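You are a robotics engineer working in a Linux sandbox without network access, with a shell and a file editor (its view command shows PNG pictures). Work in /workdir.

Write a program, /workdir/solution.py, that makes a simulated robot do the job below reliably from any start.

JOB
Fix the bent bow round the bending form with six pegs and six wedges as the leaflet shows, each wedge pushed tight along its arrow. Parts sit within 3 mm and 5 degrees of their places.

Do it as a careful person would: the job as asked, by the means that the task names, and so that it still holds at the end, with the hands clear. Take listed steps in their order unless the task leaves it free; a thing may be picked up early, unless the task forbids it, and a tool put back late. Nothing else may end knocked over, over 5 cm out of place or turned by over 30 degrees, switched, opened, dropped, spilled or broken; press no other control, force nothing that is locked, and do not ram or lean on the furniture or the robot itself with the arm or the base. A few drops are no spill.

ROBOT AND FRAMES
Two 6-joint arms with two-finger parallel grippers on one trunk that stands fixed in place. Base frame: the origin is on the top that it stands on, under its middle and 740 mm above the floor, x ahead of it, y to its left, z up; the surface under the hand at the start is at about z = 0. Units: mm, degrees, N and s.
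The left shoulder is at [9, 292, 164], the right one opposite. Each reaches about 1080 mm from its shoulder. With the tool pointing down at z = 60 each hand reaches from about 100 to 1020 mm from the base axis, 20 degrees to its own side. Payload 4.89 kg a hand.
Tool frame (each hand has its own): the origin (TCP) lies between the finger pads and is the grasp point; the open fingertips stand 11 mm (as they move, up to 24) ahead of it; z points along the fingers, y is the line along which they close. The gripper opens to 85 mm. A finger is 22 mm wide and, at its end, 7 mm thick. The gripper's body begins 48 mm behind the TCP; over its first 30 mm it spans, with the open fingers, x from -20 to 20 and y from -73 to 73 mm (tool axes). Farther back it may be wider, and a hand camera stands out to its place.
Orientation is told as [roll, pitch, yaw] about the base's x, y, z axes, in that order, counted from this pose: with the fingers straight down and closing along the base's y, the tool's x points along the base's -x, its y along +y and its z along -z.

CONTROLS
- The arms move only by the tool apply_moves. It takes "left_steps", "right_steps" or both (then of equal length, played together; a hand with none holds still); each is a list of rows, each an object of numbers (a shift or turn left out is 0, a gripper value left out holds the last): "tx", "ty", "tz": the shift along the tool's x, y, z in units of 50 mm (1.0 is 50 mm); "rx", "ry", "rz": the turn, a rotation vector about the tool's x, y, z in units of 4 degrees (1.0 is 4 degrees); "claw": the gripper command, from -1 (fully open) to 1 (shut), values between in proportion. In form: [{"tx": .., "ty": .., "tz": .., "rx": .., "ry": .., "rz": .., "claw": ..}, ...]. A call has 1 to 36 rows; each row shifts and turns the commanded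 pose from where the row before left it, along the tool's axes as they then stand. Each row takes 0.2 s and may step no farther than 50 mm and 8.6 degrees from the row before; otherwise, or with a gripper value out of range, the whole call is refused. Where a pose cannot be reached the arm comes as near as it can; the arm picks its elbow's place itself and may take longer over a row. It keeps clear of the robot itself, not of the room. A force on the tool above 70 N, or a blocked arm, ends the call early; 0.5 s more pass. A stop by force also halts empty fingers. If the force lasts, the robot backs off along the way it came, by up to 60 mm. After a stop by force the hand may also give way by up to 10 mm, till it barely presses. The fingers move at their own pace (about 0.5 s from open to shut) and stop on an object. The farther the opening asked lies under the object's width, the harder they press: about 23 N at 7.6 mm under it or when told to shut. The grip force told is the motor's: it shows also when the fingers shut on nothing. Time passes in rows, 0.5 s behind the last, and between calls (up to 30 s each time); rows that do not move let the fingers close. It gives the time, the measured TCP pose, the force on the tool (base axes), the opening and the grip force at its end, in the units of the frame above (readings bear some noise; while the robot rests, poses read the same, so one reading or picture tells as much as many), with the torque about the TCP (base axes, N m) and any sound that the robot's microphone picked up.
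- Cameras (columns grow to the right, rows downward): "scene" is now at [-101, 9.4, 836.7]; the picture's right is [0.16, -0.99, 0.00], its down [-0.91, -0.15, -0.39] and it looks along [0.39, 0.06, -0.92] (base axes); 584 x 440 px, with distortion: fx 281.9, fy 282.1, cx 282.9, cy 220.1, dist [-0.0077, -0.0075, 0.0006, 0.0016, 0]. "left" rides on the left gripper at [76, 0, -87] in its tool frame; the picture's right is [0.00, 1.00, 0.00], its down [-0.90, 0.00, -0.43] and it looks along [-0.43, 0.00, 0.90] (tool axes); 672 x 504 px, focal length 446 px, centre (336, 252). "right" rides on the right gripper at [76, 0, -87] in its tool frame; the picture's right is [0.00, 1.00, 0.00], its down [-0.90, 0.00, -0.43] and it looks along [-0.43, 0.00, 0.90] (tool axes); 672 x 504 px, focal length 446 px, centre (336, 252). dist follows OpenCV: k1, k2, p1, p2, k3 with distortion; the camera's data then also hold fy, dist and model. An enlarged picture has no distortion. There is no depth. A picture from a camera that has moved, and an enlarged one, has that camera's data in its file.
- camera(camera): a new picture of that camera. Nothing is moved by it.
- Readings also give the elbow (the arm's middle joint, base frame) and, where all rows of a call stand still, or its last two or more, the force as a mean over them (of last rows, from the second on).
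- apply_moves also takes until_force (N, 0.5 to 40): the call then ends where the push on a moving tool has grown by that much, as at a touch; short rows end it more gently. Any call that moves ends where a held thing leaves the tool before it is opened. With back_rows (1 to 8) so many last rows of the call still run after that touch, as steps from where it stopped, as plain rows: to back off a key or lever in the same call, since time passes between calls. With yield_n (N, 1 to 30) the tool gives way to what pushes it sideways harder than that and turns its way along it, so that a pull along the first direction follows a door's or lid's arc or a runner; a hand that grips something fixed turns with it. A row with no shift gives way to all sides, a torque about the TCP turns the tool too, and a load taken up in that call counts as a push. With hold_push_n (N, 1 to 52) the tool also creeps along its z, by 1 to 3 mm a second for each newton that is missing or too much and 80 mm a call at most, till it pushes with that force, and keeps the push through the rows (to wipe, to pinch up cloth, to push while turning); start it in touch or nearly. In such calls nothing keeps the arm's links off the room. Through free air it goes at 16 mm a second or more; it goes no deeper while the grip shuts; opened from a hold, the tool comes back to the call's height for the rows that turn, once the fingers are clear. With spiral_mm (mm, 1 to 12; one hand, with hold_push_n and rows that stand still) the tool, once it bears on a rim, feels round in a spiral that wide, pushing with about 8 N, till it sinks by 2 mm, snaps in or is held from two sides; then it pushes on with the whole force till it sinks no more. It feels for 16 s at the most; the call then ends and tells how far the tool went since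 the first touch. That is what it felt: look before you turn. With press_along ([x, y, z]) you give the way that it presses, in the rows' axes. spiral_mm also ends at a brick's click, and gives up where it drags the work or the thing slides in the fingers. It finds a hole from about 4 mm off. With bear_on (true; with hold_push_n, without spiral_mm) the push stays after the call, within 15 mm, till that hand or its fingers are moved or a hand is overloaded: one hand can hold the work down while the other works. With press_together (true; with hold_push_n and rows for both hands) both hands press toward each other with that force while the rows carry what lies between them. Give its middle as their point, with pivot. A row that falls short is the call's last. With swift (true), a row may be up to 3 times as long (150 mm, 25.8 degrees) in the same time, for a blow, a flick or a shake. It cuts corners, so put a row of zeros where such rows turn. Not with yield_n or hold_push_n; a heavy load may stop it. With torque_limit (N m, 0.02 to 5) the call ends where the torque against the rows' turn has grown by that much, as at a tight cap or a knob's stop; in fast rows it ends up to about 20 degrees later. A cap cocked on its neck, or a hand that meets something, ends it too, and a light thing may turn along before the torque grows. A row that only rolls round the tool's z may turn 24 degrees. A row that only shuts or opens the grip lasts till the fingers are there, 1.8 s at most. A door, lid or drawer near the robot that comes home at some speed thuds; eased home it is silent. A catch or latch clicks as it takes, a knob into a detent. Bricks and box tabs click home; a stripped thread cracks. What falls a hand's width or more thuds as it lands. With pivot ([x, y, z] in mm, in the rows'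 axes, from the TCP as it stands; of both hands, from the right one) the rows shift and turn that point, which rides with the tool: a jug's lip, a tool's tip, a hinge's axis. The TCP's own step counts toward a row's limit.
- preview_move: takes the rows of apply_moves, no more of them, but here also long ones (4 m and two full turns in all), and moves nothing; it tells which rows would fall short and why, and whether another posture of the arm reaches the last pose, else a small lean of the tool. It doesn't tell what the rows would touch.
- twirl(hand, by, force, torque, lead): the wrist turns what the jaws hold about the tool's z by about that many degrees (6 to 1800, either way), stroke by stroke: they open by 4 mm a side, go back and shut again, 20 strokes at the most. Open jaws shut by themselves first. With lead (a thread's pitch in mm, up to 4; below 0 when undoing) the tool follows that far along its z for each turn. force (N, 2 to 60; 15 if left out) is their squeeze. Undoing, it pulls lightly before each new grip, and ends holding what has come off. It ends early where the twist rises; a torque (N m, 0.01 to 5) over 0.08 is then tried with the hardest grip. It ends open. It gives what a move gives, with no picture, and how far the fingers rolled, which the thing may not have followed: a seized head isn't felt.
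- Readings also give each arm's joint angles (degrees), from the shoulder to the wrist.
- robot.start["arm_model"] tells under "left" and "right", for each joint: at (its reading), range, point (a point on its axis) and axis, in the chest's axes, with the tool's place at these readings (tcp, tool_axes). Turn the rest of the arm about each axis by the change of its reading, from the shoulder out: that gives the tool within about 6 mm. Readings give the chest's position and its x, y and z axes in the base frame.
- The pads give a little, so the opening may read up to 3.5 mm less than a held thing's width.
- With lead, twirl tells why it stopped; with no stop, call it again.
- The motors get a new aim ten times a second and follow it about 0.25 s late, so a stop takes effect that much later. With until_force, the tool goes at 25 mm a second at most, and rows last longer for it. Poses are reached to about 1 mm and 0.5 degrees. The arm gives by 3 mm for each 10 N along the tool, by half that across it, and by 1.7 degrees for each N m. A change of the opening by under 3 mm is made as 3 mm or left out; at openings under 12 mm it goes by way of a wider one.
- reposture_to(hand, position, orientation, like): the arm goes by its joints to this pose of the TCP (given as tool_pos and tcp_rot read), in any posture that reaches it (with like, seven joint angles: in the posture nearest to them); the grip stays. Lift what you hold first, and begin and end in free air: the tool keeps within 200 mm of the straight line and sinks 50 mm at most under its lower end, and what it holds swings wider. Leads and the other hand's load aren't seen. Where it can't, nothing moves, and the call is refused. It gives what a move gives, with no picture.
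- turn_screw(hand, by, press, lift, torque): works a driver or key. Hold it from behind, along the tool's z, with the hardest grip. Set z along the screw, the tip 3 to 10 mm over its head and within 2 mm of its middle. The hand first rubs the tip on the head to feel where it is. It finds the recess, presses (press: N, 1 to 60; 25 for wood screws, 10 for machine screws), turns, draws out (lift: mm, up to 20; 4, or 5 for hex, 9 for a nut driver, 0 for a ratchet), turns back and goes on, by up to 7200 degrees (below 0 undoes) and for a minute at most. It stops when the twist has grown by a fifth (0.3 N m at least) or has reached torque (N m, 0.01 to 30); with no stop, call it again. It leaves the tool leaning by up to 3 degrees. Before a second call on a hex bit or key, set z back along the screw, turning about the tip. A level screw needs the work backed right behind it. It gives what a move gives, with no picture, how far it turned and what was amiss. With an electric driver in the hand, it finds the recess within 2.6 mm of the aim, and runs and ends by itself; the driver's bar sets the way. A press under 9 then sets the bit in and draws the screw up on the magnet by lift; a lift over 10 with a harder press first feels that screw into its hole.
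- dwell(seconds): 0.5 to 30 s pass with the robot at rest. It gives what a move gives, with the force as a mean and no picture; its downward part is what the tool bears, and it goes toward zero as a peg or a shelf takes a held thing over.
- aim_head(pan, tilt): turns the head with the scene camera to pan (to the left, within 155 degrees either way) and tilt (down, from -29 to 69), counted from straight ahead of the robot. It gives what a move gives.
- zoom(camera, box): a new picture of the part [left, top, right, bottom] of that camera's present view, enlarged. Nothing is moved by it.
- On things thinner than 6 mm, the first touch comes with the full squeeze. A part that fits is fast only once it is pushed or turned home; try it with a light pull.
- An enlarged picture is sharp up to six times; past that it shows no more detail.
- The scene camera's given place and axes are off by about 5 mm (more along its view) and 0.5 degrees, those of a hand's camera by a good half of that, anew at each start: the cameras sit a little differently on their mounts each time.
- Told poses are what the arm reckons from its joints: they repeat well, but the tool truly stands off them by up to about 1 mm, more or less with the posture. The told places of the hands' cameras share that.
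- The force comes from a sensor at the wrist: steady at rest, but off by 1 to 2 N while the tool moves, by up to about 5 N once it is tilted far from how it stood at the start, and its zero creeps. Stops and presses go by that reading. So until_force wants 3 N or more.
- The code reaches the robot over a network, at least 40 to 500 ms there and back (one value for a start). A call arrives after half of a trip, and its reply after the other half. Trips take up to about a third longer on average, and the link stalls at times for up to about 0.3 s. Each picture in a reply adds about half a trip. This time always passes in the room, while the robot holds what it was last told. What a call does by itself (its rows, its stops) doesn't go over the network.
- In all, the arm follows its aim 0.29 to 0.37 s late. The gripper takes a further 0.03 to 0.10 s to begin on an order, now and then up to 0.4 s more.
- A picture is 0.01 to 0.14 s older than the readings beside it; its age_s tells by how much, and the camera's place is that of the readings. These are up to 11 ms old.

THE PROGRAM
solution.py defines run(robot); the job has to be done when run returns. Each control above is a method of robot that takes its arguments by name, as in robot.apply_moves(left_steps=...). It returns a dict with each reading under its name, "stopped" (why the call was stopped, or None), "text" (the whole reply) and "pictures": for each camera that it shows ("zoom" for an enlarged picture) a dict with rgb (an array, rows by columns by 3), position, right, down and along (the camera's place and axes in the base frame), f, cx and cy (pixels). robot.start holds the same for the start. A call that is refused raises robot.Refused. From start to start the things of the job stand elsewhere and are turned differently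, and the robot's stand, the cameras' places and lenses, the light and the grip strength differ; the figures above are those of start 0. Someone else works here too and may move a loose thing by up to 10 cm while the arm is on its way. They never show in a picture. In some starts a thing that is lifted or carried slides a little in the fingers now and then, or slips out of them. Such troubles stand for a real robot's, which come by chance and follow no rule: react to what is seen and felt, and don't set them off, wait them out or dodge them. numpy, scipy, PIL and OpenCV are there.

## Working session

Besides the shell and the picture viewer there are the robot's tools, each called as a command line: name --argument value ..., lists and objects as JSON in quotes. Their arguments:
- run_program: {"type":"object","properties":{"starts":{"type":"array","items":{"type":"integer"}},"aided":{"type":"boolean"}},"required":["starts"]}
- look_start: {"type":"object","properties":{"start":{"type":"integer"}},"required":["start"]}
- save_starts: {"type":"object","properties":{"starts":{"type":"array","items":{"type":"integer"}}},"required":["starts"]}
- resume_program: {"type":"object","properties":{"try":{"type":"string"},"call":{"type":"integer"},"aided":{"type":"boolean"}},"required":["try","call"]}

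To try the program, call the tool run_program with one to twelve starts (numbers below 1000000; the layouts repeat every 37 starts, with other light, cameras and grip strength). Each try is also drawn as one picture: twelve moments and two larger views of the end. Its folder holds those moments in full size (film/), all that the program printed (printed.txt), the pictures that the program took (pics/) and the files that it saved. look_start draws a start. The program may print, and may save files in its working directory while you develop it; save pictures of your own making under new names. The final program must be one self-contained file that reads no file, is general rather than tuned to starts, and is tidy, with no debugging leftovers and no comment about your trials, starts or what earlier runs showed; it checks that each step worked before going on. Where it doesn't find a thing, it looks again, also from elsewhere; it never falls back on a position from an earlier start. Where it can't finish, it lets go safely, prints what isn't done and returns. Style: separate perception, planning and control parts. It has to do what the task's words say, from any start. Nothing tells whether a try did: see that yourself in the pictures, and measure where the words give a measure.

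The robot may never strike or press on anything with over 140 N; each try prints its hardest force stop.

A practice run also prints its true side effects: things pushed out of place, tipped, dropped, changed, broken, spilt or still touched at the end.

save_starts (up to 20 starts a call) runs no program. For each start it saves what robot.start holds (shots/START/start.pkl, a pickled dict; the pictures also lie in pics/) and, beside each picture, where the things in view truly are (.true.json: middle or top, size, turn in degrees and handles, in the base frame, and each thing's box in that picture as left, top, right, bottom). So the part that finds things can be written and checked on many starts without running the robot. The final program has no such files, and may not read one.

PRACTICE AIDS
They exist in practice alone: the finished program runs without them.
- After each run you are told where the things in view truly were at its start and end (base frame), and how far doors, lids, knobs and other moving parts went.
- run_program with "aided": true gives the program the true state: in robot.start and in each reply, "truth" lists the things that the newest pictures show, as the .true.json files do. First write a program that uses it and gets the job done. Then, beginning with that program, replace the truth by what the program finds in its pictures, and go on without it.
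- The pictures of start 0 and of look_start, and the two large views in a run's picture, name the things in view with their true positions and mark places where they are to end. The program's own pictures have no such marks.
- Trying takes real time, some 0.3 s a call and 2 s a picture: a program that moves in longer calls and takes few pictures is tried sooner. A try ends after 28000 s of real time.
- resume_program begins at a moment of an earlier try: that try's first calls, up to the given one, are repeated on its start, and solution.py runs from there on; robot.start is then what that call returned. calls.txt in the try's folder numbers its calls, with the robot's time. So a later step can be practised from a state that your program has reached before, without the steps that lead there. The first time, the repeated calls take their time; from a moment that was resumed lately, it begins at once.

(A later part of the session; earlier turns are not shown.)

```bash
cd /workdir && wc -l src/*.py dev/*.py
```

```text
    36 src/00_head.py
   402 src/10_geometry.py
   210 src/20_perception.py
   117 src/22_board.py
   205 src/24_bench.py
    60 src/26_close.py
   370 src/30_planning.py
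   139 src/40_control.py
   560 src/50_job.py
    12 dev/ba0.py
    69 dev/ba1.py
    29 dev/base.py
    34 dev/colours.py
    47 dev/exp1.py
    36 dev/exp2.py
    45 dev/exp3.py
    50 dev/exp4.py
    37 dev/exp5.py
    80 dev/exp_base.py
    22 dev/fdata.py
    15 dev/grip.py
    19 dev/layouts.py
    62 dev/leaf.py
    37 dev/meas.py
    13 dev/mont.py
    17 dev/survey.py
    21 dev/t_cal.py
    29 dev/t_fall.py
    29 dev/t_fit.py
    12 dev/t_help.py
     9 dev/t_leaf.py
    41 dev/t_plan.py
    19 dev/t_push.py
    39 dev/t_push2.py
    11 dev/t_push3.py
    10 dev/t_push4.py
    13 dev/t_pv.py
    11 dev/t_wedge.py
    21 dev/t_wedge2.py
    16 dev/t_wedge3.py
    89 dev/tail.py
    39 dev/tools.py
    16 dev/viz.py
    31 dev/wdata.py
    46 dev/x_data.py
    42 dev/x_drop.py
     8 dev/x_ease.py
    35 dev/x_peg.py
     3 dev/x_room.py
    40 dev/x_tight.py
  3353 total
```

```bash
cd /workdir && cat src/00_head.py src/10_geometry.py src/20_perception.py
```

```text
"""Wedge a bent bow round a bending form.

The leaflet's steps are: lay the bow round the form, set the six pegs, drive
the three wedges on the left and then the three on the right.

The file has five parts: geometry, perception, planning, control and the job.
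Lengths are in mm, angles in degrees, forces in N; a pose is a 4 x 4 matrix.
"""

import contextlib
import itertools
from collections import namedtuple

import cv2
import numpy as np
from scipy import ndimage
from scipy.optimize import least_squares
from scipy.spatial.transform import Rotation


class Trouble(Exception):
    """A step did not work out; it may be tried again."""


class NoWay(Trouble):
    """A pose cannot be reached from here."""


class Lost(Trouble):
    """A part is not where it should be, and has to be looked for near `place`."""

    def __init__(self, shape, place, what):
        super().__init__(f"the {shape.name} {what}")
        self.shape, self.place = shape, place


# =============================================================================
# Geometry: poses, the shapes of the parts and the ways to hold them
# =============================================================================

def shift(x=0.0, y=0.0, z=0.0):
    pose = np.eye(4)
    pose[:3, 3] = x, y, z
    return pose


def turn(x=0.0, y=0.0, z=0.0):
    """The pose for a rotation vector."""
    pose = np.eye(4)
    pose[:3, :3] = Rotation.from_rotvec([x, y, z], degrees=True).as_matrix()
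    return pose


def step_pose(six):
    return shift(*six[:3]) @ turn(*six[3:])


def level(x, y, z, yaw):
    return shift(x, y, z) @ turn(z=yaw)


def inverse(pose):
    return np.linalg.inv(pose)


def carry(pose, points):
    return np.asarray(points, float) @ pose[:3, :3].T + pose[:3, 3]


def place_of(pose):
    return pose[:3, 3]


def yaw_of(pose):
    return np.degrees(np.arctan2(pose[1, 0], pose[0, 0]))


def tilt_of(pose):
    """The angle between a pose's z axis and the vertical, up or down."""
    return np.degrees(np.arccos(min(1.0, abs(pose[2, 2]))))


def rotation_of(pose):
    return Rotation.from_matrix(pose[:3, :3]).as_rotvec(degrees=True)


def apart(a, b):
    """The distance between two poses as seen from above."""
    return np.linalg.norm(a[:2, 3] - b[:2, 3])


def difference(a, b):
    """The distance and the angle between two poses."""
    between = inverse(a) @ b
    return np.linalg.norm(place_of(between)), np.linalg.norm(rotation_of(between))


def wrap(angle):
    return (angle + 180.0) % 360.0 - 180.0


def unit(vectors):
    return vectors / np.maximum(np.linalg.norm(vectors, axis=-1, keepdims=True), 1e-9)


def circle(angles):
    angles = np.radians(angles)
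    return np.stack([np.cos(angles), np.sin(angles), np.zeros_like(angles)], -1)


def lattice(xs, ys, zs):
    return np.stack(np.meshgrid(xs, ys, zs, indexing="ij"), -1).reshape(-1, 3).astype(float)


def oblong(low, high):
    return np.array([(low[0], low[1]), (high[0], low[1]), (high[0], high[1]), (low[0], high[1])])


def outward_normals(outline):
    sides = unit(np.roll(outline, -1, 0) - outline)
    return np.c_[sides[:, 1], -sides[:, 0], np.zeros(len(sides))]


class Solid:
    """A convex prism, as the planes of its faces. The arms keep `margin` off it."""

    def __init__(self, pose, outline, bottom, top, margin=0.0):
        outline = np.asarray(outline, float)[:, :2]
        outward = outward_normals(outline)
        self.normals = np.vstack([outward, (0, 0, 1), (0, 0, -1)]) @ pose[:3, :3].T
        self.offsets = (np.r_[(outward[:, :2] * outline).sum(1), top, -bottom]
                        + self.normals @ place_of(pose))
        self.top = max(carry(pose, np.c_[outline, np.full(len(outline), z)])[:, 2].max()
                       for z in (bottom, top))
        self.margin = margin

    def distance(self, points):
        return (points @ self.normals.T - self.offsets).max(-1)

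    def blocks(self, eye, points, grown):
        """Which points it hides from the eye, when grown by so much."""
        slopes = (points - eye) @ self.normals.T + 1e-9
        meets = (self.offsets + grown - self.normals @ eye) / slopes
        enters = np.where(slopes < 0, meets, 0.0).max(-1)
        return enters < np.where(slopes > 0, meets, 1.0).min(-1).clip(max=1.0)


class Rod:
    """A link of the robot: a capsule, or one for each pose of a track."""

    top, margin = np.inf, 0.0

    def __init__(self, start, end, radius):
        self.start, self.end, self.radius = np.asarray(start), np.asarray(end), radius

    def distance(self, points):
        axis = (self.end - self.start)[..., None, :]
        offsets = points - self.start[..., None, :]
        share = ((offsets * axis).sum(-1) / (axis * axis).sum(-1)).clip(0, 1)
        return np.linalg.norm(offsets - share[..., None] * axis, axis=-1) - self.radius

    def blocks(self, eye, points, grown):
        """Which points it hides from the eye, when grown by so much."""
        sight, axis = unit(points - eye), self.end - self.start
        start, axis = (vector - (vector * sight).sum(-1, keepdims=True) * sight
                       for vector in (self.start - eye, axis))
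        share = (-(start * axis).sum(-1) / ((axis * axis).sum(-1) + 1e-9)).clip(0, 1)
        depth = ((self.start + share[..., None] * (self.end - self.start) - eye) * sight).sum(-1)
        depth = depth.clip(0, np.linalg.norm(points - eye, axis=-1))
        return self.distance(eye + sight * depth[..., None]) < grown


class Shape:
    """An upright prism with chamfered rims, as points along its edges.

    Each point has the direction of its edge and the normals of the two faces
    that meet there. The origin lies at half height.
    """

    def __init__(self, name, outline, height, chamfer, spacing, pieces=None):
        outline = np.array(outline, float)[:, :2]
        self.name, self.height, self.pieces = name, height, pieces or [outline]
        outward = outward_normals(outline)
        before = np.roll(outward, 1, 0)
        mitre = (outward + before) / (1 + (outward * before).sum(1, keepdims=True))
        up = np.tile([0.0, 0.0, 1.0], (len(outline), 1))
        corners = np.c_[outline, np.zeros(len(outline))]
        wall = up * (height / 2 - chamfer)
        edges = [(corners - wall, corners + wall, before, outward)]
        for sense in (1, -1):
            bevel = unit(outward + sense * up)
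            rim = corners - chamfer * mitre + sense * up * height / 2
            for ring, face in ((rim, sense * up), (corners + sense * wall, outward)):
                edges.append((ring, np.roll(ring, -1, 0), face, bevel))
        samples = []
        for start, end, one, other in zip(*(np.vstack(part) for part in zip(*edges))):
            count = max(1, round(np.linalg.norm(end - start) / spacing))
            for share in (np.arange(count) + 0.5) / count:
                samples.append((start + share * (end - start), unit(end - start), one, other))
        self.points, self.tangents, self.faces, self.other_faces = map(np.array, zip(*samples))
        self.sharp = (self.faces * self.other_faces).sum(1) < 0.8
        self.centre = (self.points.min(0) + self.points.max(0)) / 2
        self.sparse = self.points[np.unique(np.round(self.points / 9), axis=0,
                                            return_index=True)[1]]

    def edges(self, pose, eye, creases=False):
        """Points on the outline as seen from eye, and the way out across it."""
        points = carry(pose, self.points)
        axes = pose[:3, :3].T
        sight = unit(points - eye)
        one, other = self.faces @ axes, self.other_faces @ axes
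        sees_one, sees_other = (one * sight).sum(1) < 0, (other * sight).sum(1) < 0
        chosen = (sees_one & sees_other & self.sharp) if creases else (sees_one != sees_other)
        points, facing = points[chosen], (one + other)[chosen]
        across = np.cross(self.tangents[chosen] @ axes, sight[chosen])
        plain = np.linalg.norm(across, axis=1) > 0.25
        across = unit(across) * np.sign((across * facing).sum(1, keepdims=True))
        return points[plain], across[plain]

    def solids(self, pose, margin=0.0):
        return [Solid(pose, piece, -self.height / 2, self.height / 2, margin)
                for piece in self.pieces]


# ---- the parts
# The bow and the board have their origin at the centre of the arc and x toward
# the crown; the wedge has x toward its thin end.

BOW_INNER, BOW_OUTER, BOW_LEG = 100.2, 114.2, 95.0
BOW_MIDDLE = (BOW_INNER + BOW_OUTER) / 2
WEDGE_LENGTH, WEDGE_THICK, WEDGE_THIN = 60.0, 18.0, 4.0
WEDGE_TAPER = np.degrees(np.arctan((WEDGE_THICK - WEDGE_THIN) / 2 / WEDGE_LENGTH))
PEG_RADIUS = 8.0


def u_line(radius, leg, step=10):
    """A half circle with a straight leg at each end."""
    arc = circle(np.arange(-90, 91, step))[:, :2] * radius
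    return np.vstack([(-leg, -radius), arc, (-leg, radius)])


def bow_shape():
    outline = np.vstack([u_line(BOW_OUTER, BOW_LEG), u_line(BOW_INNER, BOW_LEG)[::-1]])
    outer, inner = u_line(BOW_OUTER, BOW_LEG, 15), u_line(BOW_INNER, BOW_LEG, 15)
    pieces = list(np.stack([outer[:-1], outer[1:], inner[1:], inner[:-1]], 1))
    return Shape("bow", outline, 20.0, 0.6, 7.0, pieces)


BOW = bow_shape()
WEDGE = Shape("wedge", [(-30, -9), (30, -2), (30, 2), (-30, 9)], 22.0, 0.5, 2.5)
PEG = Shape("peg", circle(np.arange(0, 360, 15)) * PEG_RADIUS, 68.0, 1.5, 3.0,
            [circle(np.arange(0, 360, 30)) * PEG_RADIUS * 1.03])
BLOCK = Shape("peg block", oblong((-72.5, -47.5), (72.5, 47.5)), 26.0, 1.5, 6.0)
LEAFLET = Shape("leaflet", oblong((-148.5, -210), (148.5, 210)), 3.0, 0.5, 12.0)
ARROW_HEAD = Shape("arrow", [(0, -5), (11.8, 0), (0, 5)], 0.1, 0.01, 0.8)

BLOCK_SLOTS = lattice((-50, 0, 50), (-25, 25), [6.0])  # where the pegs' feet stand

# ---- the board

BOARD_TOP, FORM_TOP, HOLE_DEPTH = 30.0, 54.0, 25.0
BOARD_OUTLINE, FORM_OUTLINE = oblong((-123, -170), (161, 170)), u_line(100.0, 90.0, 15)
HOLE_RADIUS, SCREW_RADIUS, HOLE_OFFSET = 7.9, 4.4, 18.7
SCREWS = np.vstack([lattice((-110.2, 148.2), (-157.8, 157.8), [BOARD_TOP + 0.6]),
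                    lattice([-50], (-50, 50), [FORM_TOP + 0.6]), [(50, 0, FORM_TOP + 0.6)]])
BOW_SEAT = shift(z=BOARD_TOP + BOW.height / 2)
DRAWN_ADVANCE = 26.1  # how far past its peg the leaflet draws a wedge's tip

WedgeState = namedtuple("WedgeState", "advance gap swing")


class Station:
    """One hole of the board with its arrow.

    The frame lies on the board at the bow's outer face with x along the arrow;
    the hole is on the side that `side` (1 left, -1 right) gives for -y.
    """

    def __init__(self, name, side, angle, down_leg=0.0):
        self.name, self.side, self.on_leg = name, side, down_leg > 0
        self.lean = 15.0 if angle < 45 else 0.0  # of the hand, off the leaflet behind the crown
        self.frame = (turn(z=side * angle) @ shift(BOW_OUTER, side * down_leg, BOARD_TOP)
                      @ turn(z=side * 90))
        self.hole = carry(self.frame, (0, -side * HOLE_OFFSET, 0))
        self.peg = shift(*self.hole) @ shift(z=PEG.height / 2 - HOLE_DEPTH)
        self.drawn = WedgeState(DRAWN_ADVANCE, 0.0, 0.0 if self.on_leg else -1.4)
        along, out = (13.4, 37.6) if self.on_leg else (12.9, 38.1)
        self.arrow = self.frame @ level(along, -side * out, 0.1, side * self.drawn.swing)

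    def wedge_at(self, advance, gap, swing):
        """A wedge's pose, its tip `advance` past the peg and `gap` off the bow,
        its thick end swung out by `swing`."""
        return (self.frame @ shift(advance, -self.side * gap, WEDGE.height / 2)
                @ turn(z=self.side * (swing + WEDGE_TAPER))
                @ shift(-WEDGE_LENGTH / 2, -self.side * WEDGE_THIN / 2))

    def state_of(self, wedge):
        local = inverse(self.frame) @ wedge
        x, y, _ = carry(local, (WEDGE_LENGTH / 2, self.side * WEDGE_THIN / 2, 0))
        return WedgeState(x, -self.side * y, self.side * yaw_of(local) - WEDGE_TAPER)


# On each side the crown comes first, to seat the bow, and the leg before the
# shoulder, whose wedge would lie in its way.
STATIONS = [Station(f"{word} {name}", side, *where)
            for word, side in (("left", 1), ("right", -1))
            for name, where in (("crown", (21.4,)), ("leg", (90.0, 58.4)), ("shoulder", (71.4,)))]
HOLES = np.array([station.hole for station in STATIONS]) - (0, 0, 1.0)

# ---- the hand, in its tool frame

FINGERS_DOWN = turn(y=180)
FINGERTIP, FINGER_HALF_WIDTH, PAD_DEPTH, FULL_OPENING = 24.0, 11.0, 8.0, 85.0
PAD = shift(z=FINGERTIP - PAD_DEPTH)  # the part of the pads that holds
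HAND_CAMERA = shift(76, 0, -87) @ turn(y=-25.4) @ turn(z=90)
CAMERA_BOXES = [((20, -28, -122), (100, 28, -80)), ((-57, -28, -125), (-20, 28, -80))]


def hand_down(x, y, z, yaw):
    return level(x, y, z, yaw) @ FINGERS_DOWN


def gripper_boxes(opening):
    """The gripper as boxes (low corner, high corner)."""
    tip, half = np.interp(opening, (20, 40, 60, 85), (FINGERTIP, 22.5, 19, 11)), opening / 2
    widest = np.interp(opening, (0, 60), (65, 73))
    one_side = [((-11, half, tip - 6), (11, half + 7, tip)),
                ((-11, half, tip - 24), (11, half + 14, tip - 6)),
                ((-11, half, tip - 40), (11, half + 20, tip - 24)),
                ((-16, half, tip - 65), (16, min(half + 42, widest), tip - 40)),
                ((-20, 0, -85), (20, widest, max(-48, tip - 65)))]
    return one_side + [((a[0], -b[1], a[2]), (b[0], -a[1], b[2])) for a, b in one_side]


def gripper_solids(tool, opening):
    return [Solid(tool, oblong(low, high), low[2], high[2]) for low, high in gripper_boxes(opening)]


# ---- how parts rest, and how they can be held

Grip = namedtuple("Grip", "pose opening width")
Posture = namedtuple("Posture", "shape rest alike shifting turning", defaults=((), ()))
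Posture.__doc__ = """A way to rest: the pose over the spot, and the turns that leave it looking
the same. With the `shifting` grips it can be put elsewhere as it lies, with the `turning`
ones it can be put down in another posture. Grips are given in the spot's frame."""


def grips(x, y, low, heading, leans, width, room=7.0):
    """Grips at (x, y) that close across `heading`, their lowest corner at `low`.

    The wrist leans toward the heading. Each comes with the camera on either side.
    """
    found = []
    for lean, flip in itertools.product(leans, (180, 0)):
        cos, sin, _ = circle(abs(lean))
        pad = level(x, y, low + PAD_DEPTH * cos + FINGER_HALF_WIDTH * sin, heading)
        found.append(Grip(pad @ turn(y=lean) @ turn(z=flip) @ FINGERS_DOWN @ inverse(PAD),
                          width + 2 * room, width))
    return found


def joined(lists):
    return list(itertools.chain.from_iterable(lists))


def bow_grips(angle, leans=(0,), down_leg=0.0):
    x, y, _ = circle(angle) * BOW_MIDDLE
    return grips(x - down_leg, y, 3.0, angle + 90, leans, BOW_OUTER - BOW_INNER, 9.0)


def wedge_grips(x, face, leans=(0,), low=4.0, room=7.0):
    """Grips with one pad flat on a face; the other bears on its rear edge."""
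    rear = max(x - FINGER_HALF_WIDTH, -WEDGE_LENGTH / 2)
    slope = np.tan(np.radians(WEDGE_TAPER))
    return grips(x, -face * (x - rear) * slope, low, -face * WEDGE_TAPER, leans,
                 (WEDGE_THICK + WEDGE_THIN) / 2 - 2 * rear * slope, room)


def end_grips(length):
    """Grips from end to end, for what lies along a wall. Wide-open fingers are shorter."""
    return joined(grips(0, (front + rear) / 2, -3.0, 90 + np.degrees((front - rear) / length),
                        [0], length, 6.0)
                  for front, rear in itertools.product((0, 8, -8), repeat=2))


LEANS = (0, 20, -20, 40, -40)
BOW_FLAT = Posture(BOW, shift(z=10), (0,), joined(
    [bow_grips(angle, LEANS[:3]) for angle in (0, 30, -30, 60, -60, 85, -85)]
    + [bow_grips(angle, LEANS[:3], 25) for angle in (90, -90)]))
PEG_UPRIGHT = Posture(PEG, shift(z=34), range(0, 180, 30), grips(0, 0, 50, 0, LEANS, 16))
PEG_LYING = Posture(PEG, shift(z=8) @ turn(y=90), (0, 180),
                    joined(grips(x, 0, 2, 0, LEANS[:3], 16) for x in (0, 26)) + end_grips(68),
                    joined(grips(x, 0, 2, 0, (45, 55), 16, 10) for x in (16, 24, 2)))
WEDGE_UPRIGHT = Posture(WEDGE, shift(z=11), (0,), end_grips(WEDGE_LENGTH) + joined(
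    wedge_grips(x, face, LEANS, low) for x in (-12, -26, 4) for face, low in ((1, 4), (-1, 10))))
WEDGE_ON_SIDE = Posture(WEDGE, shift(z=5.46) @ turn(y=WEDGE_TAPER) @ turn(x=90), (0,),
                        joined(grips(x, 0, 2, 0, LEANS[:3], 22) for x in (-8, -28, 12))
                        + end_grips(WEDGE_LENGTH),
                        joined(grips(x, 0, 2, 0, (50, 40), 22) for x in (-6, 4)))
WEDGE_ON_END = Posture(WEDGE, shift(z=30) @ turn(y=-90), (0, 180),
                       grips(0, 0, 20, 90, LEANS[:3], 22), grips(-5, 0, 12, 0, (-45,), 15, 9))
BLOCK_FLAT = Posture(BLOCK, shift(z=13), (0, 180))
LEAFLET_LEANING = Posture(LEAFLET, shift(z=131) @ turn(y=-60), (0,))

# For each shape the posture that it is used in comes first; each of the others
# is turned into the one before it by a regrasp.
POSTURES = {BOW: [BOW_FLAT], PEG: [PEG_UPRIGHT, PEG_LYING], BLOCK: [BLOCK_FLAT],
            WEDGE: [WEDGE_UPRIGHT, WEDGE_ON_END, WEDGE_ON_SIDE], LEAFLET: [LEAFLET_LEANING]}


def turns_needed(posture):
    return [each is posture for each in POSTURES[posture.shape]].index(True)


class Part:
    """A thing at rest. `spot` is the frame on the surface under it."""

    def __init__(self, posture, spot):
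        self.posture, self.spot, self.shape = posture, spot, posture.shape
        self.pose = spot @ posture.rest
        self.solids = self.shape.solids(self.pose, margin=1.5)

    @property
    def centre(self):
        return carry(self.pose, self.shape.centre)


def resting(posture, pose):
    return Part(posture, pose @ inverse(posture.rest))


def leaning(shape, pose):
    """A part at any pose, in the posture that this is nearest to."""
    alike = [pose @ turn(z=roll) @ turn(x=flip) for flip in (0, 180)
             for roll in (range(0, 360, 3) if shape is PEG else [0])]
    return resting(*max(itertools.product(POSTURES[shape], alike),
                        key=lambda pair: pair[1][2, :3] @ pair[0].rest[2, :3]))

# =============================================================================
# Perception: pictures in, poses out
# =============================================================================

Fit = namedtuple("Fit", "pose support weakest seen")
Fit.__doc__ = """A pose; the share of its outline that edges bear out, in all and on its
weakest side; and the share of the outline that is in view, summed over the views."""


class View:
    """A picture with its camera's pose. Colours are counted from the table's.

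    `robot` are the solids of the robot itself that may be in the way.
    """

    def __init__(self, picture, mount, robot=()):
        self.told = np.eye(4)
        self.told[:3] = np.column_stack(
            [picture[key] for key in ("right", "down", "along", "position")])
        self.pose = self.told @ mount
        self.focal, self.centre = picture["f"], np.array([picture["cx"], picture["cy"]])
        self.robot = robot
        rgb = np.asarray(picture["rgb"], np.float32)
        self.size = np.array(rgb.shape[1::-1])
        self.tone = np.sqrt(rgb + 4)
        logs = np.log(cv2.GaussianBlur(rgb, (0, 0), 0.8) + 6)
        self.colour = np.dstack([logs[..., 0] - logs[..., 1], logs[..., 1] - logs[..., 2],
                                 logs[..., 1]])
        self.balance(np.zeros(3))

    @property
    def eye(self):
        return place_of(self.pose)

    def balance(self, table_colour):
        self.red, self.yellow, self.light = (
            self.colour[..., i] - np.float32(table_colour[i]) for i in range(3))
        self.warm = self.red + self.yellow
        self.likenesses = {}
        return self

    def pixels(self, points, pose=None):
        local = carry(inverse(self.pose if pose is None else pose), points)
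        return self.centre + self.focal * local[..., :2] / np.maximum(local[..., 2:], 1.0)

    def pixel_size(self, point):
        return np.linalg.norm(point - self.eye) / self.focal

    def sample(self, image, points):
        """The image's values at a grid (rows x columns x 3) of points."""
        pixels = self.pixels(points).astype(np.float32)
        return cv2.remap(image, pixels[..., 0], pixels[..., 1], cv2.INTER_LINEAR,
                         borderMode=cv2.BORDER_REPLICATE)

    def shows(self, points, others=()):
        """Which points lie in the picture, behind neither the robot nor `others`."""
        pixels = self.pixels(points)
        shown = ((pixels > 3) & (pixels < self.size - 4)).all(-1)
        nearer = points + 5 * unit(self.eye - points)  # a finger may touch them
        for solids, ends, grown in ((self.robot, nearer, 1.0), (others, points, -0.7)):
            for solid in solids:
                shown[shown] = ~solid.blocks(self.eye, ends[shown], grown)
        return shown

    def shows_bare_table(self, grid):
        return ((np.abs(self.sample(self.warm, grid)) < 0.15)
                & (np.abs(self.sample(self.light, grid)) < 0.6) & self.shows(grid))

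    def likeness(self, shape):
        """How much each pixel looks like the material of a shape, from 0 to 1."""
        if shape not in self.likenesses:
            if shape is WEDGE:
                image = ramp(self.red, 0.44, 0.56) * ramp(self.yellow - self.red, 0.18, 0.05)
            elif shape is PEG:
                ruddy = cv2.GaussianBlur(2 * self.red - self.yellow, (0, 0), 1.0)
                image = (ramp(self.red, 0.2, 0.35) * ramp(self.light, 0.35, 0.0)
                         * (1 + ramp(ruddy, 0.43, 0.49)) / 2)  # the form is walnut too, but duller
            elif shape is LEAFLET:
                image = ramp(self.light, 0.45, 0.8) * ramp(self.warm, 0.62, 0.48)
            else:
                image = (ramp(self.warm, 0.35, 0.6) * ramp(self.red, 0.44, 0.36)
                         * ramp(self.light, -0.1, 0.4))
            self.likenesses[shape] = image
        return self.likenesses[shape]


def ramp(values, low, high):
    return np.clip((values - low) / (high - low), 0, 1).astype(np.float32)


def grid_of(xs, ys, z=0.0):
    return lattice(xs, ys, [z]).reshape(len(xs), len(ys), 3)


def table_colour(views):
    """The colour of the blue table top: the median of the bluest dull pixels."""
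    spots = grid_of(np.arange(0, 700, 12), np.arange(-600, 600, 12))
    colours = np.vstack([view.sample(view.colour, spots)[view.shows(spots)] for view in views])
    warmth = colours[:, 0] + colours[:, 1]
    dull = colours[:, 2] < np.log(130)
    bluest = np.percentile(warmth[dull], 8)
    return np.median(colours[dull & (warmth < bluest + 0.12)], axis=0)


# ---- fitting a shape to pictures

def sweep(views, shape, poses, shifts, step):
    """Of the poses with the shifts, the one that best covers the shape's colour, and a score."""
    scores = np.zeros((len(poses), len(shifts)))
    for view in views:
        pixel = view.pixel_size(place_of(poses[0]))
        grain = max(step / 2, pixel)
        image = cv2.GaussianBlur(view.likeness(shape), (0, 0), 0.6 * grain / pixel)
        for row, pose in zip(scores, poses):
            points, across = shape.edges(pose, view.eye)
            every = slice(None, None, max(1, len(points) // 50))
            points, across = shifts[:, None] + points[every], across[every] * (1.5 + grain)
            row += (view.sample(image, points - across)
                    - view.sample(image, points + across)).mean(1) / len(views)
    i, j = np.unravel_index(scores.argmax(), scores.shape)
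    return shift(*shifts[j]) @ poses[i], scores[i, j]


def edge_profiles(view, points, across, reach):
    """Offsets across an outline, with the strength and exact offset of edges there."""
    step = view.pixel_size(points.mean(0)) / 2
    offsets = np.arange(-np.ceil(reach / step) - 5, np.ceil(reach / step) + 6) * step
    tone = view.sample(view.tone, points[:, None] + across[:, None] * offsets[:, None])
    slope = np.linalg.norm(ndimage.gaussian_filter1d(tone, 1.8, axis=1, order=1), axis=2) * 2
    before, here, after = slope[:, :-2], slope[:, 1:-1], slope[:, 2:]
    peaks = (here >= before) & (here > after)
    nudge = peaks * (after - before) / np.maximum(4 * here - 2 * (before + after), 1e-6)
    return offsets[1:-1] + nudge * step, peaks * here ** 2 / (here ** 2 + 0.35 ** 2)


class Trace:
    """A shape's edges in one view, and the picture's edges within some `width` of them.

    A move is a small shift and turn of the shape in the frame `pivot`.
    """

    def __init__(self, view, shape, pose, pivot, width, others):
        outline, creases = shape.edges(pose, view.eye), shape.edges(pose, view.eye, True)
        points, across = map(np.vstack, zip(outline, creases))
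        outer, shown = np.arange(len(points)) < len(outline[0]), view.shows(points, others)
        points, across, self.outer = points[shown], across[shown], outer[shown]
        self.seen = shown[outer].mean() if self.outer.sum() >= 12 else 0.0
        if self.seen:
            self.finest = max(0.4, 0.9 * view.pixel_size(points.mean(0)))
            self.width = max(width, self.finest)
            self.offsets, self.strength = edge_profiles(view, points, across, 2.5 * self.width)
            local, direction = carry(inverse(pivot), points), across @ pivot[:3, :3]
            self.slopes = np.c_[direction, np.radians(np.cross(local, direction))]
            self.facing = unit(view.pixels(points + across) - view.pixels(points))

    def nearness(self, move, blur):
        misses = (self.offsets - (self.slopes @ move)[:, None]) / blur
        return self.strength * np.exp(-0.5 * misses ** 2)

    def equations(self, move, narrowing):
        """The normal equations for a better move."""
        blur = self.width * max(0.5, self.finest / self.width) ** narrowing
        pull = self.nearness(move, blur)
        total = pull.sum(1) + 1e-9
        weight = np.where(self.outer, 1.0, 0.2) * total / (total + 0.25) / (4 * blur ** 2)
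        return (self.slopes.T @ (self.slopes * weight[:, None]),
                self.slopes.T @ (weight * (pull * self.offsets).sum(1) / total))

    def support(self, move):
        """How well the outline is borne out: in all, and on its weakest side."""
        borne = self.nearness(move, 1.5 * self.finest).max(1)[self.outer]
        sides = circle(np.arange(0, 360, 45))[:, :2] @ self.facing[self.outer].T > 0.7
        return borne.mean(), min((borne[side].mean() for side in sides if side.sum() >= 4),
                                 default=0.0)


def fit_shape(views, shape, pose, slack, reach=3.0, pivot=None, others=()):
    """Draw a shape's edges onto those in the pictures.

    `slack` is how far the pose may be off, as shifts and turns in the frame
    `pivot` (level axes at the shape's origin if left out). `others` are solids
    that may stand in front of it.
    """
    pivot = shift(*place_of(pose)) if pivot is None else pivot
    firmness = np.maximum(np.array(slack, float), 1e-4) ** -2
    start, change = inverse(pivot) @ pose, np.zeros(6)
    for width in (reach, reach / 2, reach / 4, 0.0):
        traces = [Trace(view, shape, pose, pivot, width, others) for view in views]
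        traces = [trace for trace in traces if trace.seen]
        if not traces:
            return Fit(pose, 0.0, 0.0, 0.0)
        move = np.zeros(6)
        for narrowing in np.linspace(0, 1, 8):
            normal, pull = map(sum, zip(*(trace.equations(move, narrowing) for trace in traces)))
            move = np.linalg.solve(normal + np.diag(firmness), pull - change * firmness)
        change = change + move
        pose = pivot @ step_pose(change) @ start
    seen = [trace.seen for trace in traces]
    return Fit(pose, *np.average([trace.support(move) for trace in traces], 0, seen), sum(seen))


def colour_share(views, shape, pose, others=()):
    """How well the inside of a shape's outline shows its material."""
    shares = []
    for view in views:
        points, across = shape.edges(pose, view.eye)
        inside = view.sample(view.likeness(shape), (points - across * 2.5)[None])[0]
        shares.extend(inside[view.shows(points, others)])
    return float(np.mean(shares)) if shares else 0.0
```

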